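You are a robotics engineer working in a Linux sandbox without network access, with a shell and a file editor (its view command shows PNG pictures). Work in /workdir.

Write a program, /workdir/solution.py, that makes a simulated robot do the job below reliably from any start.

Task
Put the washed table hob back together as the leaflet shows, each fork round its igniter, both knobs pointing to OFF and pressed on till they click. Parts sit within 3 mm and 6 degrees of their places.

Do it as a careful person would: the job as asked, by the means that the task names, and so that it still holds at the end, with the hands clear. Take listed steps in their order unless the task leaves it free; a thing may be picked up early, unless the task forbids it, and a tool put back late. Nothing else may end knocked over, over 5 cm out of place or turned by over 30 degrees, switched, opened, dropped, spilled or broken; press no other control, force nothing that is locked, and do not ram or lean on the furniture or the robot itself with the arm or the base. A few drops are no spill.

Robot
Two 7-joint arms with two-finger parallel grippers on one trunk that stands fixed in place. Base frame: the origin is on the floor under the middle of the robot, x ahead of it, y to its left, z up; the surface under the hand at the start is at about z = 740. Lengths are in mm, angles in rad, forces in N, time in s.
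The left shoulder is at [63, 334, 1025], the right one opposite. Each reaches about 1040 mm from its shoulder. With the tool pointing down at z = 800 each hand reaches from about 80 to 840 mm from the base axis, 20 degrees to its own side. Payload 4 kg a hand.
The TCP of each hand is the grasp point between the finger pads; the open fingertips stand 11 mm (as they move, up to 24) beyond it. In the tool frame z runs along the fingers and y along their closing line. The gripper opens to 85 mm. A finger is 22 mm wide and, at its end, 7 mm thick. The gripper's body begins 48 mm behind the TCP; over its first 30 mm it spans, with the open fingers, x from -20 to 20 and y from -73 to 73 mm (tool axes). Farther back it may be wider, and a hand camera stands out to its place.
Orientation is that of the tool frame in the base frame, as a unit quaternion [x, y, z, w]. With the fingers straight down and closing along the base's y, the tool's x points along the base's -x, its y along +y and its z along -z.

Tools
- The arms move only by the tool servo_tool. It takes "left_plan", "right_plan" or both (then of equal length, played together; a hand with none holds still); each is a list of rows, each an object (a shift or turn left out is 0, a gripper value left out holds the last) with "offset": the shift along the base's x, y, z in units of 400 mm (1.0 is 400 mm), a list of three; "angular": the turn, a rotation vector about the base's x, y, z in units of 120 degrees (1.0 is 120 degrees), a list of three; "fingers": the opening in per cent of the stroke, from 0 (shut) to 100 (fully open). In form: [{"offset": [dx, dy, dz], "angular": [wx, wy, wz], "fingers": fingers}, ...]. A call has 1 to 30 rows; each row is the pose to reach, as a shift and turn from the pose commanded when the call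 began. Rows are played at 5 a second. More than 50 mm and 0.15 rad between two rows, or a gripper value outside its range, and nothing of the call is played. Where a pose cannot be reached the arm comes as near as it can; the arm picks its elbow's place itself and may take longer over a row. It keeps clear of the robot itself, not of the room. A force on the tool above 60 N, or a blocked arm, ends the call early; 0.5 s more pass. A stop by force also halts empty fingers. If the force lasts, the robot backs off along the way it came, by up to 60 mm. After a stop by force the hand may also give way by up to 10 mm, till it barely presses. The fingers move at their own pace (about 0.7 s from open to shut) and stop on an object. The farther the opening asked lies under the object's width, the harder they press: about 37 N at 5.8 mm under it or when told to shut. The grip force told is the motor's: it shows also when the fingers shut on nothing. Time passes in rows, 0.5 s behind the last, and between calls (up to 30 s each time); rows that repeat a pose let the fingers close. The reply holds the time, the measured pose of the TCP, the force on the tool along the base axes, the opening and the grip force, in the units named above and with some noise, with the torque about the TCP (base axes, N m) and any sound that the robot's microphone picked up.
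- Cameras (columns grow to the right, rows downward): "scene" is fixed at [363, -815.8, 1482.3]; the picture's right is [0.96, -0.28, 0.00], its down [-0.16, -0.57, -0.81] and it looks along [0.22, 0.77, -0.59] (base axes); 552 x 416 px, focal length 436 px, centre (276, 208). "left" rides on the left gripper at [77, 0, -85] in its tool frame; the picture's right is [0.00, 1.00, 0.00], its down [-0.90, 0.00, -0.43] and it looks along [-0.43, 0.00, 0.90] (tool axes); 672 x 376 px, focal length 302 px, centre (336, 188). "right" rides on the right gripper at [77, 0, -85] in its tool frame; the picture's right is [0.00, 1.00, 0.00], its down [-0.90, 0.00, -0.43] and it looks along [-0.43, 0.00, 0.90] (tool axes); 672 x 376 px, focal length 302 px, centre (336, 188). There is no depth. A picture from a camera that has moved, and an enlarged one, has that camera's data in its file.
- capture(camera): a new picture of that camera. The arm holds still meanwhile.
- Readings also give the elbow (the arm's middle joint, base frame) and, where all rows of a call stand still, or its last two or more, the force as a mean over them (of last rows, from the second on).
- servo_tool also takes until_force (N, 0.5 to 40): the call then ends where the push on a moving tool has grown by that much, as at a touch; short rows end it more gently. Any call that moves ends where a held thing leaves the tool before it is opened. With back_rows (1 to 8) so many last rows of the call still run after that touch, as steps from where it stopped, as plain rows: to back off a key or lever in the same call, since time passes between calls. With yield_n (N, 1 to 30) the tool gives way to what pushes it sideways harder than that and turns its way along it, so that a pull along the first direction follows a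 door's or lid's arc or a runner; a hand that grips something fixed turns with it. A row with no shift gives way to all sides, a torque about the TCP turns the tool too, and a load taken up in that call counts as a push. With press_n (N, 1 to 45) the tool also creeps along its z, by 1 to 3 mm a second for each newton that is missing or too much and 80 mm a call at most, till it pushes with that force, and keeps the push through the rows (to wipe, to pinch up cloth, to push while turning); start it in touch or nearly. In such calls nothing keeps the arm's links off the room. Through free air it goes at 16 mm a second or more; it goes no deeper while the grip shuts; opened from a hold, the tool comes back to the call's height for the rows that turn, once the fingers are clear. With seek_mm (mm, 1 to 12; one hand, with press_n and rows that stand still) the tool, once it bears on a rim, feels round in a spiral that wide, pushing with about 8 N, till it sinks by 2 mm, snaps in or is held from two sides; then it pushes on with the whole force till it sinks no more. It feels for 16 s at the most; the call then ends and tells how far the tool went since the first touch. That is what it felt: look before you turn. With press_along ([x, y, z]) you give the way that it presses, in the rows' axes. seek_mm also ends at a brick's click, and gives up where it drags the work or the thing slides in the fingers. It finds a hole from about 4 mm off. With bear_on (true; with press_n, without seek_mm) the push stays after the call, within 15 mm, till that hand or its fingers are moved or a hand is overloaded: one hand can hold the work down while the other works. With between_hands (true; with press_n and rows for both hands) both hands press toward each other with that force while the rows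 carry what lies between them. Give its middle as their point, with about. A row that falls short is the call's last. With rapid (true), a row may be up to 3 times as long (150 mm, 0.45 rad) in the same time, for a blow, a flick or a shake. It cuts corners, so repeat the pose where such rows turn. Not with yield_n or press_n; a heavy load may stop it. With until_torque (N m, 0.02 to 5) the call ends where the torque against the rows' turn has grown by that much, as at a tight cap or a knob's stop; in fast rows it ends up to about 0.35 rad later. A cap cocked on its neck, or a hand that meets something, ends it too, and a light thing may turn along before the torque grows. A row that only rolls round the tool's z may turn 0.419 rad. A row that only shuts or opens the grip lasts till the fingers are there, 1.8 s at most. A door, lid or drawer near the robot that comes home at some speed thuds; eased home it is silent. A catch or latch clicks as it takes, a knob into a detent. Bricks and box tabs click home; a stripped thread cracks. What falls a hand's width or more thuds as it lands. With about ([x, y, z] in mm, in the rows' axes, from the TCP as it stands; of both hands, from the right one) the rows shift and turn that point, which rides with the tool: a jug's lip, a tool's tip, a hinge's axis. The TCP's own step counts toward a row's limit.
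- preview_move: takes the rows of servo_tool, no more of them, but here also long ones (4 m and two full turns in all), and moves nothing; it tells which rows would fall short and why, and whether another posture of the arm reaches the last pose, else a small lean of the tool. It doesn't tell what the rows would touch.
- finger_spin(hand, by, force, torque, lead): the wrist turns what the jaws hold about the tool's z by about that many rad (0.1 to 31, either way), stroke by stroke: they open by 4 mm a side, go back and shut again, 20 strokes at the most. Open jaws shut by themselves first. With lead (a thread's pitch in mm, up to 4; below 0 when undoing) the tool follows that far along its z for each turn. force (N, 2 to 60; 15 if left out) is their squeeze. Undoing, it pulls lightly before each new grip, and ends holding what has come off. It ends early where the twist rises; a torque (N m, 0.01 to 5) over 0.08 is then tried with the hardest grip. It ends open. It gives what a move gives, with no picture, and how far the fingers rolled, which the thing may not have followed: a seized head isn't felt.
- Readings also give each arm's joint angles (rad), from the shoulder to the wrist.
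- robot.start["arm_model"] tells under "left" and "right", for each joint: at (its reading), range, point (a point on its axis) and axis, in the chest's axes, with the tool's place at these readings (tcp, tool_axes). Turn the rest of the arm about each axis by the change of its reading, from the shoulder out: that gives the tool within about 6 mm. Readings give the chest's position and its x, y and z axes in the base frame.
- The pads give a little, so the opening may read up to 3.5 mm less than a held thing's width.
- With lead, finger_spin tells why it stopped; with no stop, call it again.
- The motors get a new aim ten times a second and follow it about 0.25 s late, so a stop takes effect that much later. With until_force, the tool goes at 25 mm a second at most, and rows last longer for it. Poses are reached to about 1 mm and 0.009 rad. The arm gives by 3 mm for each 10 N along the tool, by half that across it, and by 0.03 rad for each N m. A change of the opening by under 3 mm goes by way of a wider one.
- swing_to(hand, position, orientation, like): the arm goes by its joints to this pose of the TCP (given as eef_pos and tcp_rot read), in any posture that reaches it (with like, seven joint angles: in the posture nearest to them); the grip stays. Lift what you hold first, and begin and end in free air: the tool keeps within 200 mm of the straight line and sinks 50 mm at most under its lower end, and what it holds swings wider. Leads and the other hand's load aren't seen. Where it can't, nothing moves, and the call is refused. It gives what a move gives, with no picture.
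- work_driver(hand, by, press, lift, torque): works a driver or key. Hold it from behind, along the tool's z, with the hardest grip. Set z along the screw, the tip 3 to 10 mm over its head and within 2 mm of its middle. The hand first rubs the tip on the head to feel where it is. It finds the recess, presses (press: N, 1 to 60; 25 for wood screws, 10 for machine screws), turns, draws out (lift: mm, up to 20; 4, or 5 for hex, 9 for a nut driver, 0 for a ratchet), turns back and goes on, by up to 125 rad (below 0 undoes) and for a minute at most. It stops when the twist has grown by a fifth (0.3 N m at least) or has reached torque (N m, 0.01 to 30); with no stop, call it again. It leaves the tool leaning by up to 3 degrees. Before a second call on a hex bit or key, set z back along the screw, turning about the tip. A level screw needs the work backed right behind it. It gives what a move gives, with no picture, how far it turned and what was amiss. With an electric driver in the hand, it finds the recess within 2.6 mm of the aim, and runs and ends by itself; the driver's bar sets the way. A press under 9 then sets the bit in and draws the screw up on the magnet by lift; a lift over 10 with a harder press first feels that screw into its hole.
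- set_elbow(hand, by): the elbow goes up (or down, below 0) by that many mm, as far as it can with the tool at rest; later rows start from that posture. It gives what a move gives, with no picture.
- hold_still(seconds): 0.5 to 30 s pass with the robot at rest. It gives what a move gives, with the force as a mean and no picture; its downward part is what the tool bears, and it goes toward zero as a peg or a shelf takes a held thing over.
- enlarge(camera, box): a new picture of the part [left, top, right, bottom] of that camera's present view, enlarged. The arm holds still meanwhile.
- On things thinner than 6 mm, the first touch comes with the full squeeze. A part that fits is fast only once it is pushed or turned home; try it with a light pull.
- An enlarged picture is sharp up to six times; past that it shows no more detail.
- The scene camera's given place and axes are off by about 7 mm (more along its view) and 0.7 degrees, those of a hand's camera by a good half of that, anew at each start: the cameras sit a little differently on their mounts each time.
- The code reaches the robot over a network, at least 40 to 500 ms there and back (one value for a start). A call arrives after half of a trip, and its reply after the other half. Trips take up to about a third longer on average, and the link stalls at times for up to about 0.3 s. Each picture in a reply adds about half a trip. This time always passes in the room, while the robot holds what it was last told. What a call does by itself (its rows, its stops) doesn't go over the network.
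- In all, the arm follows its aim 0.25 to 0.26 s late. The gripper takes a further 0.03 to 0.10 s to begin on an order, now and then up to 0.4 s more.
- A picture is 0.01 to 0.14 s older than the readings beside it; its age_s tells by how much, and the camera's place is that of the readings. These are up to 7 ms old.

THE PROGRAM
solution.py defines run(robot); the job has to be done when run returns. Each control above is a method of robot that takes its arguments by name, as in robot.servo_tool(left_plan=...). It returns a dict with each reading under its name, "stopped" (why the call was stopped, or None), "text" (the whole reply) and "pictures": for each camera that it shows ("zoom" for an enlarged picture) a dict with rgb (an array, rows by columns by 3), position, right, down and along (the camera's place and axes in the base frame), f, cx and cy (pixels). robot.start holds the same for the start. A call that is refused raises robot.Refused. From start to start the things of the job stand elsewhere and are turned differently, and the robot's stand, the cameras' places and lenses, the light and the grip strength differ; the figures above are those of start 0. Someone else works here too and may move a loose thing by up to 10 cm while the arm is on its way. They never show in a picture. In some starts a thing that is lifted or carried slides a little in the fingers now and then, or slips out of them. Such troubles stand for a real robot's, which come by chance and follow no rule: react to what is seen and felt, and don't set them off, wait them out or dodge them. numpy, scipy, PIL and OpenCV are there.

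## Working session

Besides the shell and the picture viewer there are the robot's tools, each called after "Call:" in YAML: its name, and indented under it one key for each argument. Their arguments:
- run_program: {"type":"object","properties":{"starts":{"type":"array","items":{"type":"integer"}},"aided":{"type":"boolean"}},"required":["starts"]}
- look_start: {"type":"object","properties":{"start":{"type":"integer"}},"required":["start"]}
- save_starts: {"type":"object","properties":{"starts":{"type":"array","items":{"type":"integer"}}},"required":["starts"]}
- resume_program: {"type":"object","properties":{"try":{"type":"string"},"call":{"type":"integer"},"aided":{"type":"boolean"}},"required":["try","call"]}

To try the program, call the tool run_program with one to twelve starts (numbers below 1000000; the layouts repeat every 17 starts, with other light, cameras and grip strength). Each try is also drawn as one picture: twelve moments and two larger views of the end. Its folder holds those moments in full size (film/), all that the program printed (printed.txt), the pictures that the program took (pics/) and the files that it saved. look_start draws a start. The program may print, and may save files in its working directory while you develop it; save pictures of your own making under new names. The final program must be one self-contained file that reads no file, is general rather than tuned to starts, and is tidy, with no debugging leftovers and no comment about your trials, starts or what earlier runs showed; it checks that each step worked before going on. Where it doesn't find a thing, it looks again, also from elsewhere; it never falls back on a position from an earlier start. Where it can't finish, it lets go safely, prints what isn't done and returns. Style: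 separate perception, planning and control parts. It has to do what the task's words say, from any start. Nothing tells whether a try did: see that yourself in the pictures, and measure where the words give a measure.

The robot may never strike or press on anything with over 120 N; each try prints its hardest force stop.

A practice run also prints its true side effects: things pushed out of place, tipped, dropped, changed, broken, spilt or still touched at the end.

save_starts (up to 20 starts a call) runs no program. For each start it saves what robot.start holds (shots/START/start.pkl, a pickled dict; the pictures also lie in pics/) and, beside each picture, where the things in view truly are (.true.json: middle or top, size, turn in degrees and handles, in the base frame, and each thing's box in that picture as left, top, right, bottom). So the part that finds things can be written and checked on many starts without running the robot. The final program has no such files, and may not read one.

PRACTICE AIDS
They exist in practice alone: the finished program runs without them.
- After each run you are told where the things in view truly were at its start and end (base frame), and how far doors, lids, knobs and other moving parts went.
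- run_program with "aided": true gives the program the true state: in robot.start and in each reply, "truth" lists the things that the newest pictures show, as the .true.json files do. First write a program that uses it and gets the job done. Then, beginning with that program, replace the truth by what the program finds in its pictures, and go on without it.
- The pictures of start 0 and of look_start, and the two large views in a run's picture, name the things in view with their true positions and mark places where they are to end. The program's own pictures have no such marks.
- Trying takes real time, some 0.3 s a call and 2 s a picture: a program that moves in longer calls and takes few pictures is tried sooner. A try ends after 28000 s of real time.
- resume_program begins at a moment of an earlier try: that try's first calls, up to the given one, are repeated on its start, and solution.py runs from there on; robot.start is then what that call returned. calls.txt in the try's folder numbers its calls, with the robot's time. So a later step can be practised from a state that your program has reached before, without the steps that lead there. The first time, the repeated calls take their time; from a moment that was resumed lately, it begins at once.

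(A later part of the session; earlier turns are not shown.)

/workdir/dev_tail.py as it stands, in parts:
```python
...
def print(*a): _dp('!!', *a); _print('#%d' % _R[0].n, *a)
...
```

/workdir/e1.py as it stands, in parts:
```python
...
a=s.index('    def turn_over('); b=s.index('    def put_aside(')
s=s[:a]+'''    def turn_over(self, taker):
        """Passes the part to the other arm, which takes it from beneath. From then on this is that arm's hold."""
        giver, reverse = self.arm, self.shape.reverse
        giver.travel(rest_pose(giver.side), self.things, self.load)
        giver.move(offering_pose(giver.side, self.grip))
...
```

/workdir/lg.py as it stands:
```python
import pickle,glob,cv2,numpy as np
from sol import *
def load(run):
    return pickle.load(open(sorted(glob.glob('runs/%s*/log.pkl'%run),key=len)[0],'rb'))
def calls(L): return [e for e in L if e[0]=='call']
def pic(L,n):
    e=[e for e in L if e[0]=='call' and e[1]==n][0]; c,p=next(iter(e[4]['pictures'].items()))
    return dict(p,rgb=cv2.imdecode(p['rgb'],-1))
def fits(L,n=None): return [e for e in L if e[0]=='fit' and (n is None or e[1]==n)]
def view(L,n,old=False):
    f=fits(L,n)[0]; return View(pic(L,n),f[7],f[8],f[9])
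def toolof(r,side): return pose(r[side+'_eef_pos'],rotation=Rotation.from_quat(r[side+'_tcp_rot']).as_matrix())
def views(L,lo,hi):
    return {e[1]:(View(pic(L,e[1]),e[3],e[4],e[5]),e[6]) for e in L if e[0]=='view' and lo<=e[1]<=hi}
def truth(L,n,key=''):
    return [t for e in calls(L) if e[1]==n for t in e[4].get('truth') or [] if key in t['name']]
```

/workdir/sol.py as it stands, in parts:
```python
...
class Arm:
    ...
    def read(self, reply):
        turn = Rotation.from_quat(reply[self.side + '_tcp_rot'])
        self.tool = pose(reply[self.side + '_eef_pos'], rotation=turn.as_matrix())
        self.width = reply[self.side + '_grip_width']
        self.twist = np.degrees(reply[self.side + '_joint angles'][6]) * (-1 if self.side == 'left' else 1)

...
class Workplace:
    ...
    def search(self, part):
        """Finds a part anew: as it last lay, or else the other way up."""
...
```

Call:
run_program:
  starts: [51,52,53,54,55,56,57,58,59,60,61,62]

```text
start 51: the program ran to its end; ended at 521 s after 257 calls; force stops 0; side effects: none; picture: runs/031_start51/film.png
truly, at the start (base frame, mm): table hob middle [728.0, 141.0, 780.0], turned -94.0 degrees; drip pan middle [565.0, 579.0, 745.0], turned -157.0 degrees; large burner head middle [494.0, 402.0, 751.0], turned -83.0 degrees; large flame ring middle [355.0, 361.0, 745.0], turned -172.0 degrees; large flame cover middle [431.0, 128.0, 747.0], turned -37.0 degrees; pan support middle [826.0, 529.0, 770.0], turned 48.0 degrees; drip pan middle [432.0, -181.0, 745.0], turned -132.0 degrees; small burner head middle [499.0, 280.0, 751.0], turned -137.0 degrees; small flame ring middle [503.0, 28.0, 745.0], turned -157.0 degrees; small flame cover middle [363.0, 233.0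, 747.0], turned -115.0 degrees; pan support middle [846.0, -251.0, 770.0], turned 23.0 degrees; hob knob middle [348.0, 496.0, 754.0], turned 102.0 degrees; hob knob middle [693.0, -148.0, 754.0], turned -65.0 degrees
truly, at the end (base frame, mm): table hob middle [728.0, 141.0, 780.0], turned -94.0 degrees; drip pan middle [752.0, 241.0, 795.0], turned 169.0 degrees; large burner head middle [748.0, 241.0, 808.0], turned -95.0 degrees; large flame ring middle [753.0, 241.0, 821.0], turned -94.0 degrees; large flame cover middle [754.0, 241.0, 828.0], turned -27.0 degrees; pan support middle [753.0, 242.0, 820.0], turned -4.0 degrees; drip pan middle [739.0, 38.0, 795.0], turned -151.0 degrees; small burner head middle [729.0, 39.0, 808.0], turned -95.0 degrees; small flame ring middle [738.0, 38.0, 821.0], turned -168.0 degrees; small flame cover middle [739.0, 37.0, 828.0], turned -29.0 degrees; pan support middle [738.0, 38.0, 820.0], turned 86.0 degrees; hob knob middle [629.0, 188.0, 806.0], turned -94.0 degrees; hob knob middle [623.0, 109.0, 806.0], turned -94.0 degrees
#54    search drip pan (564.7 579.6 740.0 h0.0 t0.0)
#257 The hob is put together.
#257 robot 521s real 576s

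start 52: the program ran to its end; ended at 450 s after 272 calls; force stops 0; side effects: none; picture: runs/031_start52/film.png
truly, at the start (base frame, mm): table hob middle [718.0, 32.0, 780.0], turned 82.0 degrees; drip pan middle [520.0, 469.0, 745.0], turned -14.0 degrees; large burner head middle [392.0, 264.0, 751.0], turned 154.0 degrees; large flame ring middle [571.0, 320.0, 745.0], turned -117.0 degrees; large flame cover middle [397.0, 166.0, 747.0], turned -98.0 degrees; pan support middle [754.0, 436.0, 770.0], turned -48.0 degrees; drip pan middle [473.0, -303.0, 745.0], turned -109.0 degrees; small burner head middle [479.0, -145.0, 751.0], turned 25.0 degrees; small flame ring middle [373.0, -6.0, 745.0], turned -74.0 degrees; small flame cover middle [434.0, 80.0, 747.0], turned 42.0 degrees; pan support middle [806.0, -372.0, 770.0], turned 116.0 degrees; hob knob middle [513.0, 171.0, 754.0], turned 106.0 degrees; hob knob middle [462.0, -2.0, 754.0], turned 172.0 degrees
truly, at the end (base frame, mm): table hob middle [718.0, 32.0, 780.0], turned 82.0 degrees; drip pan middle [716.0, 135.0, 795.0], turned -49.0 degrees; large burner head middle [691.0, -67.0, 808.0], turned 81.0 degrees; large flame ring middle [685.0, -66.0, 821.0], turned -142.0 degrees; large flame cover middle [686.0, -65.0, 828.0], turned -121.0 degrees; pan support middle [715.0, 135.0, 820.0], turned -98.0 degrees; drip pan middle [685.0, -67.0, 795.0], turned -87.0 degrees; small burner head middle [723.0, 135.0, 808.0], turned 82.0 degrees; small flame ring middle [715.0, 136.0, 821.0], turned -68.0 degrees; small flame cover middle [715.0, 135.0, 828.0], turned 18.0 degrees; pan support middle [685.0, -68.0, 820.0], turned 172.0 degrees; hob knob middle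 [813.0, -23.0, 806.0], turned 80.0 degrees; hob knob middle [825.0, 56.0, 806.0], turned 82.0 degrees
#196 pan support: stopped in row 9 (left hand): the held thing left the tool; the commanded pose is now the measured one
#200    search pan support (732.6 411.5 740.0 h-8.1 t0.0)
#272 The hob is put together.
#272 robot 450s real 515s

start 53: the program ran to its end; ended at 469 s after 244 calls; force stops 0; side effects: none; picture: runs/031_start53/film.png
truly, at the start (base frame, mm): table hob middle [707.0, 102.0, 780.0], turned -95.0 degrees; drip pan middle [485.0, 552.0, 745.0], turned -16.0 degrees; large burner head middle [399.0, 273.0, 751.0], turned 113.0 degrees; large flame ring middle [356.0, 122.0, 745.0], turned 89.0 degrees; large flame cover middle [475.0, 136.0, 747.0], turned 81.0 degrees; pan support middle [788.0, 485.0, 770.0], turned 69.0 degrees; drip pan middle [489.0, -345.0, 745.0], turned -137.0 degrees; small burner head middle [483.0, 8.0, 751.0], turned -83.0 degrees; small flame ring middle [552.0, -168.0, 745.0], turned -50.0 degrees; small flame cover middle [381.0, -142.0, 747.0], turned -86.0 degrees; pan support middle [728.0, -297.0, 770.0], turned 89.0 degrees; hob knob middle [557.0, 362.0, 754.0], turned 64.0 degrees; hob knob middle [342.0, 45.0, 754.0], turned 41.0 degrees
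truly, at the end (base frame, mm): table hob middle [707.0, 102.0, 780.0], turned -95.0 degrees; drip pan middle [734.0, 203.0, 795.0], turned -68.0 degrees; large burner head middle [727.0, 203.0, 808.0], turned -95.0 degrees; large flame ring middle [733.0, 203.0, 821.0], turned 55.0 degrees; large flame cover middle [733.0, 203.0, 828.0], turned 106.0 degrees; pan support middle [734.0, 204.0, 820.0], turned -5.0 degrees; drip pan middle [717.0, -1.0, 795.0], turned -129.0 degrees; small burner head middle [707.0, 1.0, 808.0], turned -95.0 degrees; small flame ring middle [716.0, 0.0, 821.0], turned -25.0 degrees; small flame cover middle [715.0, 0.0, 828.0], turned -46.0 degrees; pan support middle [716.0, 0.0, 820.0], turned 85.0 degrees; hob knob middle [608.0, 151.0, 806.0], turned -95.0 degrees; hob knob middle [602.0, 71.0, 806.0], turned -95.0 degrees
#210    search hob knob (395.9 29.6 740.0 h125.1 t0.0)
#244 The hob is put together.
#244 robot 469s real 557s

start 54: the program ran to its end; ended at 452 s after 236 calls; force stops 0; side effects: none; picture: runs/031_start54/film.png
truly, at the start (base frame, mm): table hob middle [702.0, 163.0, 780.0], turned -88.0 degrees; drip pan middle [498.0, 605.0, 745.0], turned 104.0 degrees; large burner head middle [420.0, 450.0, 751.0], turned 118.0 degrees; large flame ring middle [347.0, 245.0, 745.0], turned 158.0 degrees; large flame cover middle [443.0, 103.0, 747.0], turned 110.0 degrees; pan support middle [776.0, 566.0, 770.0], turned -22.0 degrees; drip pan middle [496.0, -313.0, 745.0], turned 102.0 degrees; small burner head middle [391.0, -44.0, 751.0], turned 62.0 degrees; small flame ring middle [513.0, 9.0, 745.0], turned 62.0 degrees; small flame cover middle [489.0, 303.0, 747.0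], turned 101.0 degrees; pan support middle [858.0, -200.0, 770.0], turned -172.0 degrees; hob knob middle [605.0, 408.0, 754.0], turned 85.0 degrees; hob knob middle [484.0, -96.0, 754.0], turned -135.0 degrees
truly, at the end (base frame, mm): table hob middle [702.0, 163.0, 780.0], turned -88.0 degrees; drip pan middle [716.0, 266.0, 795.0], turned 61.0 degrees; large burner head middle [711.0, 266.0, 808.0], turned -88.0 degrees; large flame ring middle [716.0, 266.0, 821.0], turned -178.0 degrees; large flame cover middle [717.0, 266.0, 828.0], turned 97.0 degrees; pan support middle [716.0, 266.0, 820.0], turned -88.0 degrees; drip pan middle [723.0, 62.0, 795.0], turned 122.0 degrees; small burner head middle [714.0, 62.0, 808.0], turned -89.0 degrees; small flame cover middle [723.0, 62.0, 828.0], turned 118.0 degrees; pan support middle [723.0, 62.0, 820.0], turned -178.0 degrees; hob knob middle [601.0, 120.0, 806.0], turned -88.0 degrees; hob knob middle [598.0, 200.0, 806.0], turned -88.0 degrees
#236 The hob is put together.
#236 robot 452s real 532s

start 55: the program ran to its end; ended at 474 s after 246 calls; force stops 0; side effects: none; picture: runs/031_start55/film.png
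truly, at the start (base frame, mm): table hob middle [708.0, 69.0, 780.0], turned -90.0 degrees; drip pan middle [491.0, 479.0, 745.0], turned -40.0 degrees; large burner head middle [485.0, 162.0, 751.0], turned 113.0 degrees; large flame ring middle [355.0, 75.0, 745.0], turned -82.0 degrees; large flame cover middle [492.0, 42.0, 747.0], turned -65.0 degrees; pan support middle [757.0, 533.0, 770.0], turned 80.0 degrees; drip pan middle [442.0, -299.0, 745.0], turned -9.0 degrees; small burner head middle [429.0, -141.0, 751.0], turned 75.0 degrees; small flame ring middle [378.0, -6.0, 745.0], turned -7.0 degrees; small flame cover middle [507.0, 291.0, 747.0], turned -48.0 degrees; pan support middle [759.0, -292.0, 770.0], turned 116.0 degrees; hob knob middle [703.0, 334.0, 754.0], turned -120.0 degrees; hob knob middle [592.0, -184.0, 754.0], turned -146.0 degrees
truly, at the end (base frame, mm): table hob middle [708.0, 69.0, 780.0], turned -90.0 degrees; drip pan middle [726.0, 171.0, 795.0], turned -68.0 degrees; large burner head middle [721.0, 170.0, 808.0], turned -90.0 degrees; large flame ring middle [727.0, 171.0, 821.0], turned -90.0 degrees; large flame cover middle [727.0, 171.0, 828.0], turned -65.0 degrees; pan support middle [726.0, 172.0, 820.0], turned 0.0 degrees; drip pan middle [726.0, -33.0, 795.0], turned -11.0 degrees; small burner head middle [717.0, -33.0, 808.0], turned -90.0 degrees; small flame ring middle [726.0, -33.0, 821.0], turned -20.0 degrees; small flame cover middle [726.0, -33.0, 828.0], turned -123.0 degrees; pan support middle [726.0, -33.0, 820.0], turned -180.0 degrees; hob knob middle [606.0, 109.0, 806.0], turned -90.0 degrees; hob knob middle [606.0, 29.0, 806.0], turned -90.0 degrees
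#246 The hob is put together.
#246 robot 473s real 531s

start 56: the program ran to its end; ended at 477 s after 263 calls; force stops 0; side effects: none; picture: runs/031_start56/film.png
truly, at the start (base frame, mm): table hob middle [663.0, 118.0, 780.0], turned -87.0 degrees; drip pan middle [479.0, 490.0, 745.0], turned -180.0 degrees; large burner head middle [361.0, 277.0, 751.0], turned -81.0 degrees; large flame ring middle [452.0, 290.0, 745.0], turned -75.0 degrees; large flame cover middle [428.0, 151.0, 747.0], turned -119.0 degrees; pan support middle [699.0, 534.0, 770.0], turned -42.0 degrees; drip pan middle [405.0, -320.0, 745.0], turned 51.0 degrees; small burner head middle [428.0, 18.0, 751.0], turned -37.0 degrees; small flame ring middle [732.0, -159.0, 745.0], turned -52.0 degrees; small flame cover middle [450.0, -141.0, 747.0], turned -76.0 degrees; pan support middle [763.0, -323.0, 770.0], turned -83.0 degrees; hob knob middle [330.0, 200.0, 754.0], turned 6.0 degrees; hob knob middle [341.0, 96.0, 754.0], turned -111.0 degrees
truly, at the end (base frame, mm): table hob middle [663.0, 118.0, 780.0], turned -87.0 degrees; drip pan middle [676.0, 221.0, 795.0], turned 154.0 degrees; large burner head middle [671.0, 221.0, 808.0], turned -88.0 degrees; large flame ring middle [677.0, 221.0, 821.0], turned -73.0 degrees; large flame cover middle [677.0, 221.0, 828.0], turned -117.0 degrees; pan support middle [676.0, 221.0, 820.0], turned -177.0 degrees; drip pan middle [686.0, 16.0, 795.0], turned 56.0 degrees; small burner head middle [677.0, 17.0, 808.0], turned -88.0 degrees; small flame cover middle [685.0, 17.0, 828.0], turned -44.0 degrees; pan support middle [686.0, 16.0, 820.0], turned 3.0 degrees; hob knob middle [559.0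, 153.0, 806.0], turned -88.0 degrees; hob knob middle [563.0, 73.0, 806.0], turned -87.0 degrees
#73    search large burner head (385.6 348.5 740.0 h-175.3 t0.0)
#173 pan support: the fingers are 0.0 mm apart instead of 6.6
#177    search pan support (695.7 534.9 740.0 h4.0 t0.0)
#263 The hob is put together.
#263 robot 477s real 560s

start 57: the program ran to its end; ended at 553 s after 316 calls; force stops 0; side effects: none; picture: runs/031_start57/film.png
truly, at the start (base frame, mm): table hob middle [634.0, 94.0, 780.0], turned -94.0 degrees; drip pan middle [518.0, 514.0, 745.0], turned -91.0 degrees; large burner head middle [353.0, 367.0, 751.0], turned -125.0 degrees; large flame ring middle [388.0, 200.0, 745.0], turned -59.0 degrees; large flame cover middle [287.0, 83.0, 747.0], turned -169.0 degrees; pan support middle [702.0, 434.0, 770.0], turned 90.0 degrees; drip pan middle [380.0, -194.0, 745.0], turned 92.0 degrees; small burner head middle [439.0, 4.0, 751.0], turned 169.0 degrees; small flame ring middle [389.0, 115.0, 745.0], turned -1.0 degrees; small flame cover middle [346.0, -44.0, 747.0], turned -88.0 degrees; pan support middle [833.0, -260.0, 770.0], turned -77.0 degrees; hob knob middle [439.0, 355.0, 754.0], turned 81.0 degrees; hob knob middle [593.0, -212.0, 754.0], turned -5.0 degrees
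truly, at the end (base frame, mm): table hob middle [634.0, 94.0, 780.0], turned -94.0 degrees; drip pan middle [658.0, 195.0, 795.0], turned -125.0 degrees; large burner head middle [652.0, 196.0, 808.0], turned -94.0 degrees; large flame ring middle [658.0, 196.0, 821.0], turned -49.0 degrees; large flame cover middle [659.0, 196.0, 828.0], turned -142.0 degrees; pan support middle [658.0, 194.0, 820.0], turned 86.0 degrees; drip pan middle [644.0, -8.0, 795.0], turned 73.0 degrees; small burner head middle [636.0, -8.0, 808.0], turned -94.0 degrees; small flame cover middle [645.0, -10.0, 828.0], turned -120.0 degrees; pan support middle [645.0, -9.0, 820.0], turned 86.0 degrees; hob knob middle [529.0, 61.0, 806.0], turned -94.0 degrees; hob knob middle [534.0, 141.0, 806.0], turned -93.0 degrees
#194 pan support: it has slid too far in the fingers
#198    search pan support (382.7 98.7 740.0 h42.6 t0.0)
#210    search small flame cover (642.5 -10.4 820.3 h0.0 t1.6)
#210    => inspect small flame cover False
#316 The hob is put together.
#316 robot 553s real 660s

start 58: the program ran to its end; ended at 469 s after 244 calls; force stops 0; side effects: none; picture: runs/031_start58/film.png
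truly, at the start (base frame, mm): table hob middle [693.0, 199.0, 780.0], turned -91.0 degrees; drip pan middle [467.0, 638.0, 745.0], turned 117.0 degrees; large burner head middle [474.0, 417.0, 751.0], turned -88.0 degrees; large flame ring middle [445.0, 211.0, 745.0], turned -71.0 degrees; large flame cover middle [479.0, 324.0, 747.0], turned -134.0 degrees; pan support middle [719.0, 634.0, 770.0], turned 108.0 degrees; drip pan middle [444.0, -140.0, 745.0], turned -76.0 degrees; small burner head middle [407.0, 84.0, 751.0], turned -134.0 degrees; small flame ring middle [498.0, 86.0, 745.0], turned -38.0 degrees; small flame cover middle [388.0, 356.0, 747.0], turned -117.0 degrees; pan support middle [844.0, -194.0, 770.0], turned 48.0 degrees; hob knob middle [614.0, 483.0, 754.0], turned 2.0 degrees; hob knob middle [634.0, -74.0, 754.0], turned -90.0 degrees
truly, at the end (base frame, mm): table hob middle [693.0, 199.0, 780.0], turned -91.0 degrees; drip pan middle [713.0, 301.0, 795.0], turned 71.0 degrees; large burner head middle [706.0, 301.0, 808.0], turned -91.0 degrees; large flame ring middle [712.0, 300.0, 821.0], turned -60.0 degrees; large flame cover middle [713.0, 300.0, 828.0], turned -135.0 degrees; pan support middle [713.0, 300.0, 820.0], turned -1.0 degrees; drip pan middle [710.0, 97.0, 795.0], turned -34.0 degrees; small burner head middle [701.0, 96.0, 808.0], turned -90.0 degrees; small flame cover middle [710.0, 96.0, 828.0], turned -73.0 degrees; pan support middle [710.0, 97.0, 820.0], turned 89.0 degrees; hob knob middle [592.0, 240.0, 806.0], turned -90.0 degrees; hob knob middle [591.0, 160.0, 806.0], turned -91.0 degrees
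#39    search pan support (718.7 633.8 740.0 h-26.9 t0.0)
#46 drip pan: the fingers are 0.0 mm apart instead of 4.2
#50    search drip pan (472.5 689.2 740.0 h0.0 t0.0)
#244 The hob is put together.
#244 robot 468s real 531s

start 59: the program ran to its end; ended at 478 s after 249 calls; force stops 0; side effects: none; picture: runs/031_start59/film.png
truly, at the start (base frame, mm): table hob middle [731.0, 221.0, 780.0], turned -83.0 degrees; drip pan middle [449.0, 652.0, 745.0], turned -110.0 degrees; large burner head middle [385.0, 443.0, 751.0], turned 80.0 degrees; large flame ring middle [516.0, 251.0, 745.0], turned 0.0 degrees; large flame cover middle [405.0, 311.0, 747.0], turned 42.0 degrees; pan support middle [755.0, 624.0, 770.0], turned -112.0 degrees; drip pan middle [438.0, -258.0, 745.0], turned -48.0 degrees; small burner head middle [356.0, 45.0, 751.0], turned -30.0 degrees; small flame ring middle [509.0, 74.0, 745.0], turned 18.0 degrees; small flame cover middle [516.0, -69.0, 747.0], turned 49.0 degrees; pan support middle [698.0, -174.0, 770.0], turned 160.0 degrees; hob knob middle [499.0, 370.0, 754.0], turned -48.0 degrees; hob knob middle [372.0, 215.0, 754.0], turned 162.0 degrees
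truly, at the end (base frame, mm): table hob middle [731.0, 221.0, 780.0], turned -83.0 degrees; drip pan middle [737.0, 324.0, 795.0], turned -147.0 degrees; large burner head middle [731.0, 324.0, 808.0], turned -83.0 degrees; large flame ring middle [737.0, 324.0, 821.0], turned 6.0 degrees; large flame cover middle [737.0, 324.0, 828.0], turned 49.0 degrees; pan support middle [736.0, 324.0, 820.0], turned -83.0 degrees; drip pan middle [763.0, 121.0, 795.0], turned -68.0 degrees; small burner head middle [754.0, 120.0, 808.0], turned -83.0 degrees; small flame cover middle [761.0, 121.0, 828.0], turned 71.0 degrees; pan support middle [762.0, 121.0, 820.0], turned -173.0 degrees; hob knob middle [625.0, 248.0, 806.0], turned -83.0 degrees; hob knob middle [635.0, 169.0, 806.0], turned -83.0 degrees
#59 drip pan: the fingers are 0.1 mm apart instead of 4.2
#63    search drip pan (446.8 -193.2 740.0 h-0.0 t0.0)
#161    search small flame cover (515.6 -69.0 740.0 h0.0 t0.0)
#249 The hob is put together.
#249 robot 478s real 553s

start 60: the program ran to its end; ended at 409 s after 251 calls; force stops 0; side effects: none; picture: runs/031_start60/film.png
truly, at the start (base frame, mm): table hob middle [713.0, 133.0, 780.0], turned -89.0 degrees; drip pan middle [509.0, 616.0, 745.0], turned 52.0 degrees; large burner head middle [595.0, 410.0, 751.0], turned -179.0 degrees; large flame ring middle [494.0, 276.0, 745.0], turned 80.0 degrees; large flame cover middle [385.0, 381.0, 747.0], turned -68.0 degrees; pan support middle [805.0, 561.0, 770.0], turned -110.0 degrees; drip pan middle [560.0, -248.0, 745.0], turned -172.0 degrees; small burner head middle [417.0, -113.0, 751.0], turned -69.0 degrees; small flame ring middle [417.0, 187.0, 745.0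], turned -7.0 degrees; small flame cover middle [453.0, 90.0, 747.0], turned -105.0 degrees; pan support middle [821.0, -192.0, 770.0], turned -178.0 degrees; hob knob middle [537.0, 141.0, 754.0], turned -168.0 degrees; hob knob middle [532.0, 34.0, 754.0], turned -74.0 degrees
truly, at the end (base frame, mm): table hob middle [713.0, 133.0, 780.0], turned -89.0 degrees; drip pan middle [729.0, 237.0, 795.0], turned 6.0 degrees; large burner head middle [723.0, 236.0, 808.0], turned -89.0 degrees; large flame ring middle [729.0, 236.0, 821.0], turned 91.0 degrees; large flame cover middle [729.0, 237.0, 828.0], turned -112.0 degrees; pan support middle [728.0, 237.0, 820.0], turned -178.0 degrees; drip pan middle [733.0, 32.0, 795.0], turned 177.0 degrees; small burner head middle [725.0, 32.0, 808.0], turned -89.0 degrees; small flame cover middle [734.0, 32.0, 828.0], turned -89.0 degrees; pan support middle [734.0, 31.0, 820.0], turned -179.0 degrees; hob knob middle [610.0, 171.0, 806.0], turned -89.0 degrees; hob knob middle [612.0, 91.0, 806.0], turned -88.0 degrees
#59 drip pan: the fingers met something on the way down
#63    search drip pan (482.5 -294.1 740.0 h0.0 t0.0)
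#251 The hob is put together.
#251 robot 409s real 480s

start 61: the program ran to its end; ended at 511 s after 303 calls; force stops 0; side effects: none; picture: runs/031_start61/film.png
truly, at the start (base frame, mm): table hob middle [648.0, 173.0, 780.0], turned -94.0 degrees; drip pan middle [398.0, 614.0, 745.0], turned 178.0 degrees; large burner head middle [317.0, 347.0, 751.0], turned -37.0 degrees; large flame ring middle [326.0, 81.0, 745.0], turned 91.0 degrees; large flame cover middle [350.0, 190.0, 747.0], turned 130.0 degrees; pan support middle [592.0, 612.0, 770.0], turned 180.0 degrees; drip pan middle [416.0, -247.0, 745.0], turned 13.0 degrees; small burner head middle [531.0, -96.0, 751.0], turned 51.0 degrees; small flame ring middle [424.0, 62.0, 745.0], turned 94.0 degrees; small flame cover middle [456.0, 222.0, 747.0], turned -105.0 degrees; pan support middle [712.0, -231.0, 770.0], turned 109.0 degrees; hob knob middle [460.0, 415.0, 754.0], turned 119.0 degrees; hob knob middle [438.0, -39.0, 754.0], turned 131.0 degrees
truly, at the end (base frame, mm): table hob middle [648.0, 173.0, 780.0], turned -94.0 degrees; drip pan middle [672.0, 274.0, 795.0], turned 113.0 degrees; large burner head middle [668.0, 274.0, 808.0], turned -94.0 degrees; large flame ring middle [673.0, 273.0, 821.0], turned 86.0 degrees; large flame cover middle [673.0, 273.0, 828.0], turned -173.0 degrees; pan support middle [672.0, 274.0, 820.0], turned 87.0 degrees; drip pan middle [659.0, 71.0, 795.0], turned 23.0 degrees; small burner head middle [652.0, 70.0, 808.0], turned -93.0 degrees; small flame cover middle [661.0, 70.0, 828.0], turned -138.0 degrees; pan support middle [660.0, 70.0, 820.0], turned 177.0 degrees; hob knob middle [549.0, 219.0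, 806.0], turned -94.0 degrees; hob knob middle [544.0, 140.0, 806.0], turned -93.0 degrees
#52    search large burner head (319.7 350.8 740.0 h-121.1 t0.0)
#76 drip pan: the fingers are 0.0 mm apart instead of 4.2
#80    search drip pan (415.9 -246.3 740.0 h-0.0 t0.0)
#152 large flame ring: stopped in row 7 (left hand): the held thing left the tool; the commanded pose is now the measured one
#156    search large flame ring (335.2 80.9 740.0 h1.2 t0.0)
#303 The hob is put together.
#303 robot 511s real 613s

start 62: the program ran to its end; ended at 451 s after 247 calls; force stops 0; side effects: none; picture: runs/031_start62/film.png
truly, at the start (base frame, mm): table hob middle [686.0, 91.0, 780.0], turned -95.0 degrees; drip pan middle [399.0, 514.0, 745.0], turned 144.0 degrees; large burner head middle [359.0, 229.0, 751.0], turned -93.0 degrees; large flame ring middle [474.0, 267.0, 745.0], turned -60.0 degrees; large flame cover middle [430.0, 131.0, 747.0], turned 98.0 degrees; pan support middle [665.0, 444.0, 770.0], turned -78.0 degrees; drip pan middle [498.0, -309.0, 745.0], turned 150.0 degrees; small burner head middle [424.0, 26.0, 751.0], turned -70.0 degrees; small flame ring middle [338.0, 123.0, 745.0], turned 8.0 degrees; small flame cover middle [361.0, -79.0, 747.0], turned -96.0 degrees; pan support middle [761.0, -265.0, 770.0], turned -86.0 degrees; hob knob middle [410.0, 365.0, 754.0], turned 174.0 degrees; hob knob middle [484.0, -134.0, 754.0], turned -75.0 degrees
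truly, at the end (base frame, mm): table hob middle [686.0, 91.0, 780.0], turned -95.0 degrees; drip pan middle [713.0, 192.0, 795.0], turned 80.0 degrees; large burner head middle [707.0, 192.0, 808.0], turned -94.0 degrees; large flame ring middle [712.0, 191.0, 821.0], turned -50.0 degrees; large flame cover middle [712.0, 191.0, 828.0], turned 123.0 degrees; pan support middle [713.0, 192.0, 820.0], turned -95.0 degrees; drip pan middle [696.0, -12.0, 795.0], turned 179.0 degrees; small burner head middle [687.0, -11.0, 808.0], turned -95.0 degrees; small flame cover middle [696.0, -12.0, 828.0], turned -70.0 degrees; pan support middle [696.0, -12.0, 820.0], turned -95.0 degrees; hob knob middle [588.0, 139.0, 806.0], turned -94.0 degrees; hob knob middle [581.0, 59.0, 806.0], turned -95.0 degrees
#38    search drip pan (398.1 514.8 740.0 h-0.0 t0.0)
#42    search pan support (664.7 444.2 740.0 h-32.8 t0.0)
#247 The hob is put together.
#247 robot 451s real 515s
```

```bash
cd /workdir && ls runs/031_start57 runs/031_start57/film | head -40; cat st.py; python st.py 031
```

```text
runs/031_start57:
calls.txt
dev.txt
film
film.png
log.pkl
pics
printed.txt
solution.py

runs/031_start57/film:
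00_0s.png
01_26s.png
02_63s.png
03_89s.png
04_118s.png
05_151s.png
06_192s.png
07_242s.png
08_302s.png
09_373s.png
10_461s.png
11_553s.png
"""statistics over runs: shut widths, inspect margins"""
from lg import *
import sys,collections,re
np.set_printoptions(suppress=True,precision=2,linewidth=200)
M=collections.defaultdict(list); Q=collections.defaultdict(list); W=collections.defaultdict(list)
for run in sys.argv[1:]:
  for path in sorted(glob.glob('runs/%s*/log.pkl'%run)):
    L=pickle.load(open(path,'rb')); name=path.split('/')[1]; cur=None; pend=[]; lastcalls=[]
    for e in L:
        if e[0]=='call':
            lastcalls=(lastcalls+[e[2]])[-3:]
            for side in ('left','right'):
                p=e[3].get(side+'_plan')
                if p and p[0].get('fingers')==0: W[cur].append(e[4][side+'_grip_width'])
        if e[0]=='fit':
            kind=[s for s in PART_SHAPES+list(BURNERS.values())+[SPINDLE] if s.name==e[3]][0].kind
            if e[11]=='confirm': cur=e[3]
            ctx=e[11]
            if ctx=='inspect' and lastcalls[0]=='capture': ctx='review'
            if e[2]!='refine': Q[kind,ctx].append(e[6]/CLEAR_SCORE[kind]); pend=[]; key=(kind,ctx); nn=e[1]
        if e[0]=='mis' and e[3]=='inspect':
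            pend.append(e[4])
            if len(pend)==2:
                off=np.r_[pend[0][:2],pend[1][2:]]; M[key].append(off)
                if off.max()>0.85: print(name,nn,key,off)
for k,v in sorted(W.items()): print(k,np.sort(v).tolist() if 'pan' in k else np.percentile(v,[0,50,100]))
for k,v in sorted(M.items()): v=np.array(v); print(k,len(v),'med',np.median(v,0),'p90',np.percentile(v,90,axis=0),'q',np.percentile(Q[k],[0,10,50]))
for k,v in sorted(Q.items()):
    if k not in M: print(k,len(v),np.percentile(v,[0,10,50]))
D=collections.defaultdict(list)
for run in sys.argv[1:]:
  for path in sorted(glob.glob('runs/%s*/log.pkl'%run)):
    L=pickle.load(open(path,'rb'))
    for a,e in zip(L,L[1:]):
        if e[0]=='mis' and a[0]=='fit' and a[2]=='fit_held':
            D[e[2].split()[-1]].append(e[4])
            if e[4].max()>0.8: print('down',path.split('/')[1],e[1],e[2],e[4])
for k,v in sorted(D.items()): v=np.array(v); print('down',k,len(v),'med',np.median(v,0),'p90',np.percentile(v,90,axis=0))Traceback (most recent call last):
  File "/workdir/st.py", line 16, in <module>
    kind=[s for s in PART_SHAPES+list(BURNERS.values())+[SPINDLE] if s.name==e[3]][0].kind
         ~~~~~~~~~~~~~~~~~~~~~~~~~~~~~~~~~~~~~~~~~~~~~~~~~~~~~~~~~~~~~~~~~~~~~~~~~^^^
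IndexError: list index out of range
```

```bash
cd /workdir && sed -n '/pan support left\|pan support right/,$p' runs/031_start57/dev.txt | cut -c1-180 | head -120
```

```text
297s pan support left last=True cost 1.0 lean -0 from az6 d612 tw38 to az-17 d587 tw58
   #170 took w6.9 F[0.0, -0.1, -3.5]
   #172 watch      fit_held pan support       q0.99 c0.56 d[-5.2 0.3 4.5] r[-0.3 -6.2 0.0] (654.5 189.9 842.4 h-138.6 t6.5)
   #172 sight_base locate   drip pan          q1.14 c0.78 d[0.1 0.2 0.0] r[0.0 0.0 0.0] (658.4 194.0 790.0 h-123.3 t0.0)
   #174 lower short 0.8 off [ 0.6 -0.1] F[-0.3, -0.2, -2.9]
   #175 watch      fit_held pan support       q0.88 c0.56 d[-0.4 -0.1 0.5] r[0.1 -0.3 0.0] (658.7 193.8 790.6 h-138.7 t0.3)
      misfit  [ 0.15  0.01  0.2  -0.11]
   #178 inspect    locate   pan support       q1.07 c0.57 d[0.1 -0.3 0.0] r[0.0 0.0 -0.1] (658.6 193.6 790.0 h-138.7 t0.0)
   #178 inspect    refine   pan support       q1.04 c0.58 d[-0.4 0.0 -1.2] r[0.0 0.3 0.0] (658.2 193.6 788.8 h-138.7 t0.3)
      misfit inspect [ 0.26  0.01  0.   -0.  ]
      misfit inspect [ 0.19  0.01 -0.19  0.34]
   => inspect pan support True
   #182 confirm    locate   pan support       q0.97 c0.98 d[-0.7 0.9 0.0] r[0.0 0.0 0.0] (832.3 -260.8 740.0 h-31.8 t0.0)
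324s pan support right last=True cost 1.3 lean 15 from az8 d734 tw-39 to az28 d616 tw14
   #186 took w6.7 F[0.9, 0.1, -3.6]
   #188 watch      fit_held pan support       q0.67 c0.78 d[-30.7 -0.5 5.6] r[-0.0 -30.9 -2.4] (624.5 -26.5 834.8 h-136.6 t31.0)
   #188 sight_base locate   drip pan          q1.13 c0.79 d[-1.5 0.4 0.0] r[0.0 0.0 -0.0] (644.3 -8.3 790.0 h-79.2 t0.0)
   #192 lower short 2.5 off [ 0.5 -0.2] F[0.7, -0.6, 0.1]
!! pan support: it has slid too far in the fingers
!!    search pan support (382.7 98.7 740.0 h42.6 t0.0)
      misfit  [109.08   0.28 -12.5   14.29]
   #202 inspect    locate   large flame cover q1.14 c1.00 d[0.1 -0.2 0.0] r[0.0 0.0 0.0] (658.7 195.5 821.0 h-18.5 t0.0)
   #202 inspect    refine   large flame cover q1.05 c1.00 d[0.2 0.2 0.0] r[0.5 -1.0 -0.0] (658.9 195.7 821.0 h-18.5 t1.1)
      misfit inspect [ 0.5  0.   0.  -0. ]
      misfit inspect [ 0.62  0.    0.27 -0.01]
   => inspect large flame cover True
   #202 inspect    locate   pan support       q1.05 c0.86 d[-0.2 -0.5 0.0] r[0.0 0.0 0.0] (658.4 193.1 790.0 h-138.7 t0.0)
   #202 inspect    refine   pan support       q1.01 c0.85 d[-0.1 0.1 0.0] r[-0.1 0.1 -0.0] (658.3 193.2 790.0 h-138.7 t0.2)
      misfit inspect [ 0.39  0.    0.   -0.  ]
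      misfit inspect [ 0.34  0.01  0.09 -0.01]
   => inspect pan support True
   #206 inspect    locate   drip pan          q1.20 c1.00 d[-0.8 0.0 0.0] r[0.0 0.0 -0.0] (644.3 -8.5 790.0 h-79.2 t0.0)
   #206 inspect    refine   drip pan          q1.22 c0.97 d[0.1 -0.1 -0.1] r[-0.2 0.2 -0.0] (644.4 -8.6 789.9 h-79.2 t0.3)
      misfit inspect [ 0.39  0.    0.   -0.  ]
      misfit inspect [0.32 0.   0.1  0.02]
   => inspect drip pan True
   #206 inspect    locate   small flame cover q1.10 c1.00 d[-2.9 -0.6 0.0] r[0.0 0.0 -0.0] (642.1 -10.1 821.0 h-3.7 t0.0)
   #206 inspect    refine   small flame cover q1.04 c1.00 d[0.1 -0.1 0.2] r[-0.1 -0.7 0.0] (642.2 -10.3 821.2 h-3.7 t0.7)
      misfit inspect [ 1.26  0.    0.   -0.  ]
      misfit inspect [ 1.23  0.    0.21 -0.06]
      fallen [208, 210] q1.09 c1.00 (642.5 -10.4 820.3 h0.0 t1.6)
!!    search small flame cover (642.5 -10.4 820.3 h0.0 t1.6)
      misfit inspect [ 1.17  0.   -0.01  0.2 ]
!!    => inspect small flame cover False
373s review done
   #214 confirm    locate   small flame cover q0.89 c0.99 d[-0.6 0.5 0.3] r[-0.2 0.3 -0.5] (641.9 -9.9 820.7 h-0.4 t1.3)
   #214 confirm    locate   overturned small flame cover q0.67 c0.84 d[-4.5 -0.4 -0.2] r[-0.2 -0.2 -0.6] (638.0 -10.8 820.1 h-0.5 t1.8)
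393s small flame cover right last=False cost 0.5 lean 1 from az29 d664 tw-14 to az14 d454 tw1
   #218 took w48.0 F[-0.6, -0.6, -0.7]
   #220 watch      fit_held small flame cover q0.92 c0.83 d[-0.0 0.0 -0.2] r[0.0 -2.0 0.0] (472.5 -227.5 766.5 h14.7 t1.9)
   #222 lower short 0.4 off [ 0.1 -0.2] F[0.2, 0.1, 0.0]
   #228 inspect    locate   large flame cover q1.06 c1.00 d[0.0 0.1 0.0] r[0.0 0.0 -0.0] (658.7 195.6 821.0 h-18.5 t0.0)
   #228 inspect    refine   large flame cover q1.04 c1.00 d[0.2 0.0 -0.2] r[0.2 -0.8 -0.0] (658.9 195.6 820.8 h-18.5 t0.9)
      misfit inspect [ 0.54  0.    0.   -0.  ]
      misfit inspect [0.6  0.   0.11 0.05]
   => inspect large flame cover True
   #228 inspect    locate   pan support       q1.03 c0.85 d[0.0 -0.0 0.0] r[0.0 0.0 0.1] (658.4 193.1 790.0 h-138.6 t0.0)
   #228 inspect    refine   pan support       q1.06 c0.84 d[0.4 0.2 -0.1] r[-0.1 -0.3 -0.0] (658.8 193.3 789.9 h-138.6 t0.3)
      misfit inspect [ 0.41  0.01  0.   -0.  ]
      misfit inspect [0.39 0.   0.09 0.03]
   => inspect pan support True
   #232 inspect    locate   drip pan          q1.22 c1.00 d[-0.1 -0.0 0.0] r[0.0 0.0 -0.0] (644.2 -8.5 790.0 h-79.2 t0.0)
   #232 inspect    refine   drip pan          q1.23 c1.00 d[0.1 -0.0 -0.1] r[-0.4 0.0 -0.0] (644.3 -8.5 789.9 h-79.2 t0.4)
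      misfit inspect [ 0.41  0.    0.   -0.  ]
      misfit inspect [0.39 0.   0.15 0.03]
   => inspect drip pan True
   #232 inspect    locate   small flame ring  q1.16 c0.97 d[-2.1 -0.5 0.0] r[0.0 0.0 2.5] (643.3 -9.8 816.0 h38.8 t0.0)
   #232 inspect    refine   small flame ring  q1.08 c0.87 d[-0.0 0.2 -1.5] r[1.3 -0.1 0.4] (643.3 -9.7 814.5 h39.2 t1.3)
      misfit inspect [ 0.66  0.    0.   -0.  ]
      misfit inspect [ 0.64  0.   -0.42  0.42]
   => inspect small flame ring True
419s review done
   #234 confirm    locate   small flame cover q1.07 c1.00 d[0.1 -0.2 0.0] r[0.0 0.0 -0.0] (500.2 -220.4 740.0 h14.8 t0.0)
   #234 confirm    locate   overturned small flame cover q0.63 c1.00 d[-3.0 -2.1 0.0] r[0.0 0.0 -0.0] (497.1 -222.3 740.0 h14.8 t0.0)
422s small flame cover right last=True cost 1.2 lean -0 from az14 d454 tw1 to az29 d666 tw-2
   #238 took w48.3 F[0.6, 0.3, -1.2]
   #240 watch      fit_held small flame cover q0.99 c0.83 d[0.6 0.2 -0.1] r[-0.1 -1.2 0.0] (619.8 -21.3 847.5 h26.3 t0.9)
   #240 sight_base locate   small flame ring  q0.86 c0.89 d[-0.3 -0.2 0.0] r[0.0 0.0 -0.2] (643.0 -10.0 816.0 h38.5 t0.0)
   #242 lower short 0.1 off [0.7 0.5] F[-0.1, -0.3, 0.3]
   #243 watch      fit_held small flame cover q0.93 c0.83 d[0.2 0.0 -0.4] r[-0.1 -0.6 -0.0] (645.0 -9.1 821.3 h26.3 t0.5)
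      misfit  [ 0.41  0.    0.26 -0.15]
   #247 inspect    locate   small flame cover q0.97 c1.00 d[-0.1 -0.1 0.0] r[0.0 0.0 -0.0] (644.2 -10.0 821.0 h26.4 t0.0)
   #247 inspect    refine   small flame cover q0.96 c1.00 d[0.1 0.0 0.1] r[0.2 -0.8 0.0] (644.3 -9.9 821.1 h26.4 t0.9)
      misfit inspect [ 0.18  0.    0.   -0.  ]
      misfit inspect [ 0.17  0.    0.18 -0.02]
   => inspect small flame cover True
   #251 confirm    locate   pan support       q1.00 c0.74 d[-0.6 0.3 0.0] r[0.0 0.0 -0.3] (382.1 99.0 740.0 h42.3 t0.0)
448s pan support left last=True cost 0.1 lean -0 from az-34 d350 tw-14 to az-29 d630 tw-20
   #255 took w6.5 F[0.0, -0.3, -3.4]
   #257 watch      fit_held pan support       q0.96 c0.54 d[0.6 0.2 0.1] r[-0.2 -0.1 -0.0] (643.4 -11.4 845.2 h131.5 t0.3)
   #257 sight_base locate   drip pan          q1.11 c0.79 d[-0.0 0.0 0.0] r[0.0 0.0 -0.0] (644.2 -8.5 790.0 h-79.2 t0.0)
   #259 lower short 1.0 off [-0.6  0.1] F[-0.5, -0.4, -2.1]
   #260 watch      fit_held pan support       q0.79 c0.57 d[-0.2 0.0 0.3] r[-0.1 -0.3 -0.0] (644.0 -8.8 790.8 h131.0 t0.2)
      misfit  [ 0.32  0.05  0.32 -0.23]
   #264 inspect    locate   pan support       q1.06 c0.48 d[-0.3 -0.2 0.0] r[0.0 0.0 -0.2] (644.4 -9.4 790.0 h130.9 t0.0)
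   #264 inspect    refine   pan support       q1.06 c0.51 d[0.0 -0.0 0.5] r[0.0 0.1 0.0] (644.4 -9.4 790.5 h130.9 t0.1)
      misfit inspect [ 0.25  0.1   0.   -0.  ]
      misfit inspect [ 0.27  0.09  0.16 -0.13]
   => inspect pan support True
   #268 confirm    locate   hob knob          q1.05 c1.00 d[0.1 1.6 0.0] r[0.0 0.0 1.4] (592.5 -212.9 740.0 h84.7 t0.0)
   #268 confirm    locate   overturned hob knob q0.49 c1.00 d[1.6 6.8 0.0] r[0.0 0.0 0.0] (594.0 -207.7 740.0 h83.3 t0.0)
477s hob knob right last=True cost 1.0 lean -0 from az12 d545 tw72 to az45 d668 tw-48
   #272 took w11.9 F[-0.3, 0.3, -0.4]
   #274 watch      fit_held hob knob          q1.19 c0.64 d[-0.6 0.2 6.8] r[0.2 0.5 -0.0] (505.0 139.1 810.1 h-3.6 t0.5)
   #274 sight_base locate   spindle           q0.89 c1.00 d[-0.7 1.0 0.0] r[0.0 0.0 -0.1] (533.8 140.6 790.0 h-3.7 t0.0)
     call 276 {'until_force': 16} stopped: None heard: snap
   #277 lower short -1.3 off [-1.1  0.5] F[-1.2, 0.7, 1.2]
   #280 inspect    locate   hob knob          q1.06 c1.00 d[0.7 -0.2 0.0] r[0.0 0.0 0.1] (533.8 140.4 792.0 h-3.2 t0.0)
   #280 inspect    refine   hob knob          q1.08 c1.00 d[1.0 -0.1 2.5] r[-0.1 1.0 -0.1] (534.8 140.4 794.5 h-3.4 t1.0)
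      misfit inspect [ 0.19  0.08  0.   -0.  ]
      misfit inspect [ 0.28  0.06  0.56 -0.71]
   => inspect hob knob True
   #284 confirm    locate   hob knob          q1.05 c1.00 d[-0.4 0.4 0.0] r[0.0 0.0 -0.2] (439.2 354.6 740.0 h170.2 t0.0)
   #284 confirm    locate   overturned hob knob q0.49 c1.00 d[8.2 0.2 0.0] r[0.0 0.0 -0.0] (447.8 354.3 740.0 h170.4 t0.0)
505s hob knob left last=True cost 3.1 lean -0 from az4 d380 tw-13 to az-30 d542 tw-154
   #288 took w12.1 F[0.2, -0.3, -0.7]
   #291 watch      fit_held hob knob          q1.07 c0.61 d[0.4 0.3 0.1] r[0.1 0.6 -0.2] (557.1 57.5 861.8 h-3.5 t0.3)
   #291 sight_base locate   spindle           q1.02 c1.00 d[-0.0 0.8 0.0] r[0.0 0.0 0.4] (529.3 60.6 790.0 h-3.2 t0.0)
     call 293 {'until_force': 16} stopped: None heard: snap
   #294 lower short 0.5 off [0.1 0.9] F[-0.9, 2.3, 0.8]
```

View /workdir/runs/031_start57/film.png

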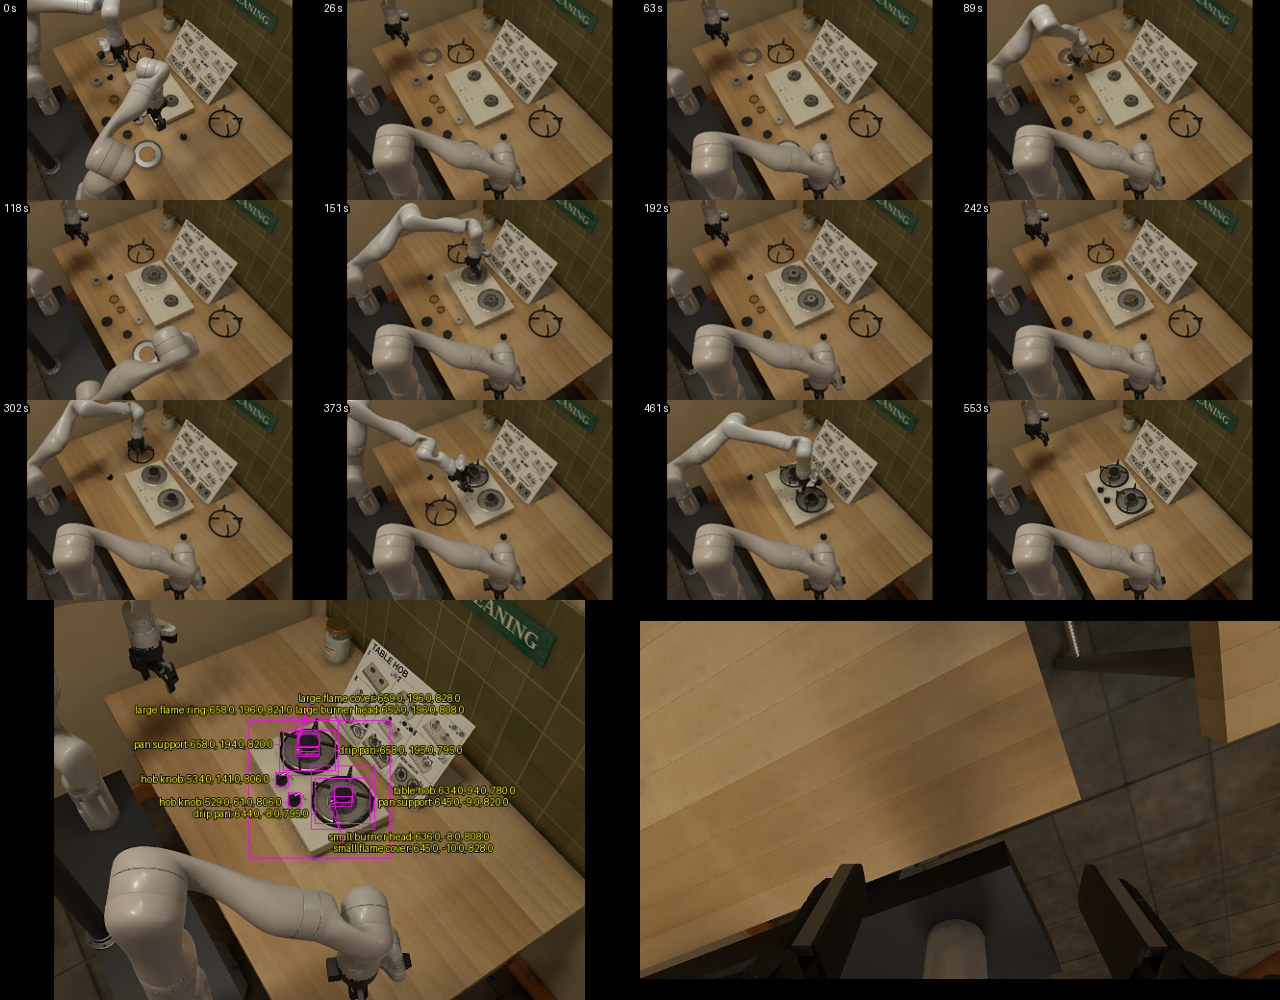

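```bash
cd /workdir && sed -i "s/kind=\[s for s in PART_SHAPES+list(BURNERS.values())+\[SPINDLE\] if s.name==e\[3\]\]\[0\].kind/kind=SH[e[3]].kind\n            if 'overturned' in e[3]: continue/; s/^from lg import \*/from lg import *\nfrom tv import SH/" st.py && python st.py 031; awk 'length > 120 {print FILENAME": "FNR": "length}' src/*.py
cat > unused.py <<'E'
import ast,collections,re
s=open('sol.py').read(); t=ast.parse(s)
names=collections.Counter(re.findall(r'[A-Za-z_]\w*',re.sub(r'""".*?"""|#[^\n]*','',s,flags=re.S)))
print([n for n,c in names.items() if c==1 and re.search(r'(def |class |^\s*|, |import |self\.)'+n+r'\b( =|\(|:|,|$)',s,re.M)])
for f in ast.walk(t):
    if isinstance(f,ast.FunctionDef):
        st={n.id for n in ast.walk(f) if isinstance(n,ast.Name) and isinstance(n.ctx,ast.Store)}|{a.arg for a in f.args.args}
        ld={n.id for n in ast.walk(f) if isinstance(n,ast.Name) and isinstance(n.ctx,ast.Load)}
        if st-ld-{'_','self'}: print(f.name,st-ld)
E
python unused.py
```

```text
031_start57 204 ('cover', 'review') [ 1.26  0.    0.21 -0.06]
drip pan [0.0, 0.1, 2.8, 3.0, 3.1, 3.1, 3.1, 3.4, 3.5, 3.6, 3.6, 3.6, 3.7, 3.7, 3.8, 4.0, 4.3, 4.6, 4.7, 4.9, 4.9, 4.9, 5.2, 5.3, 5.3, 5.4, 5.6]
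hob knob [11.6 12.  12.2]
large burner head [57.3 57.9 58.1]
large flame cover [59.1 59.8 60.2]
large flame ring [57.1 57.6 58.2]
pan support [6.5, 6.5, 6.5, 6.7, 6.7, 6.7, 6.7, 6.7, 6.7, 6.8, 6.8, 6.8, 6.8, 6.9, 6.9, 6.9, 6.9, 6.9, 6.9, 6.9, 7.0, 7.0, 7.1, 7.1, 7.1, 7.2, 7.2]
small burner head [45.5 45.8 46. ]
small flame cover [47.4 47.8 48.4]
small flame ring [44.9 45.5 46.3]
('cover', 'inspect') 27 med [ 0.26  0.   -0.28  0.31] p90 [0.51 0.   0.08 0.47] q [0.7  0.76 0.88]
('cover', 'review') 29 med [ 0.26  0.   -0.    0.14] p90 [0.57 0.   0.22 0.33] q [0.93 0.99 1.06]
('head', 'inspect') 24 med [ 0.19  0.05  0.15 -0.09] p90 [0.36 0.12 0.35 0.03] q [0.75 0.9  1.05]
('head', 'review') 2 med [ 0.25  0.08  0.13 -0.06] p90 [ 0.34  0.1   0.18 -0.01] q [0.94 0.95 0.97]
('knob', 'inspect') 24 med [ 0.14  0.06  0.46 -0.53] p90 [ 0.17  0.11  0.55 -0.27] q [0.94 1.03 1.08]
('knob', 'review') 24 med [ 0.07  0.06  0.29 -0.38] p90 [ 0.18  0.14  0.45 -0.03] q [1.05 1.06 1.12]
('pan', 'inspect') 24 med [ 0.18  0.   -0.01  0.05] p90 [0.37 0.   0.08 0.13] q [0.8  0.85 0.98]
('pan', 'review') 10 med [ 0.36  0.   -0.06  0.17] p90 [0.42 0.   0.11 0.35] q [1.05 1.07 1.1 ]
('ring', 'inspect') 24 med [ 0.17  0.   -0.26  0.25] p90 [0.31 0.   0.06 0.37] q [0.94 0.96 1.06]
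('ring', 'review') 1 med [ 0.66  0.   -0.42  0.42] p90 [ 0.66  0.   -0.42  0.42] q [1.16 1.16 1.16]
('support', 'inspect') 26 med [ 0.18  0.03 -0.07  0.16] p90 [0.35 0.08 0.09 0.31] q [0.96 1.01 1.06]
('support', 'review') 25 med [ 0.25  0.02 -0.07  0.17] p90 [0.41 0.06 0.13 0.33] q [0.96 0.97 1.03]
('cover', 'confirm') 27 [0.69 0.76 0.9 ]
('cover', 'watch') 51 [0.74 0.86 0.93]
('fixture', 'sight_base') 72 [0.66 0.79 0.93]
('head', 'confirm') 25 [0.04 0.75 1.01]
('head', 'sight_base') 24 [0.65 0.8  0.92]
('head', 'watch') 50 [0.61 0.69 0.81]
('knob', 'confirm') 25 [0.22 0.89 1.01]
('knob', 'watch') 24 [0.75 1.   1.11]
('pan', 'confirm') 28 [0.88 0.93 1.12]
('pan', 'sight_base') 25 [0.87 0.89 1.04]
('pan', 'watch') 48 [0.69 0.76 0.87]
('ring', 'confirm') 25 [0.91 0.95 1.03]
('ring', 'sight_base') 25 [0.84 0.86 0.99]
('ring', 'watch') 48 [0.81 0.86 0.97]
('support', 'confirm') 27 [0.87 0.91 0.97]
('support', 'watch') 49 [0.67 0.76 0.87]
down 031_start51 169 small flame cover [ 0.82  0.   -0.39  0.75]
down 031_start61 113 large burner head [ 1.18  0.56  3.   -1.9 ]
down 031_start61 134 small burner head [ 0.48  1.06  2.95 -2.55]
down cover 25 med [0.18 0.   0.02 0.07] p90 [0.38 0.   0.17 0.29]
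down head 26 med [ 0.28  0.03  0.18 -0.15] p90 [0.46 0.09 0.43 0.02]
down pan 24 med [ 0.21  0.    0.11 -0.03] p90 [0.33 0.   0.25 0.06]
down ring 24 med [ 0.2   0.    0.14 -0.03] p90 [0.37 0.   0.31 0.09]
down support 24 med [ 0.17  0.03  0.18 -0.13] p90 [ 0.34  0.06  0.28 -0.03]
src/b_models.py: 82: 123
src/b_models.py: 94: 129
src/c_perception.py: 132: 123
src/c_perception.py: 219: 121
src/c_perception.py: 343: 122
src/d_planning.py: 49: 126
src/d_planning.py: 88: 129
src/d_planning.py: 258: 126
src/d_planning.py: 293: 122
src/d_planning.py: 301: 143
src/e_control.py: 152: 121
src/e_control.py: 200: 125
src/f_job.py: 88: 121
src/f_job.py: 101: 121
src/f_job.py: 123: 122
src/f_job.py: 337: 122
['__post_init__', 'break', 'run']
```

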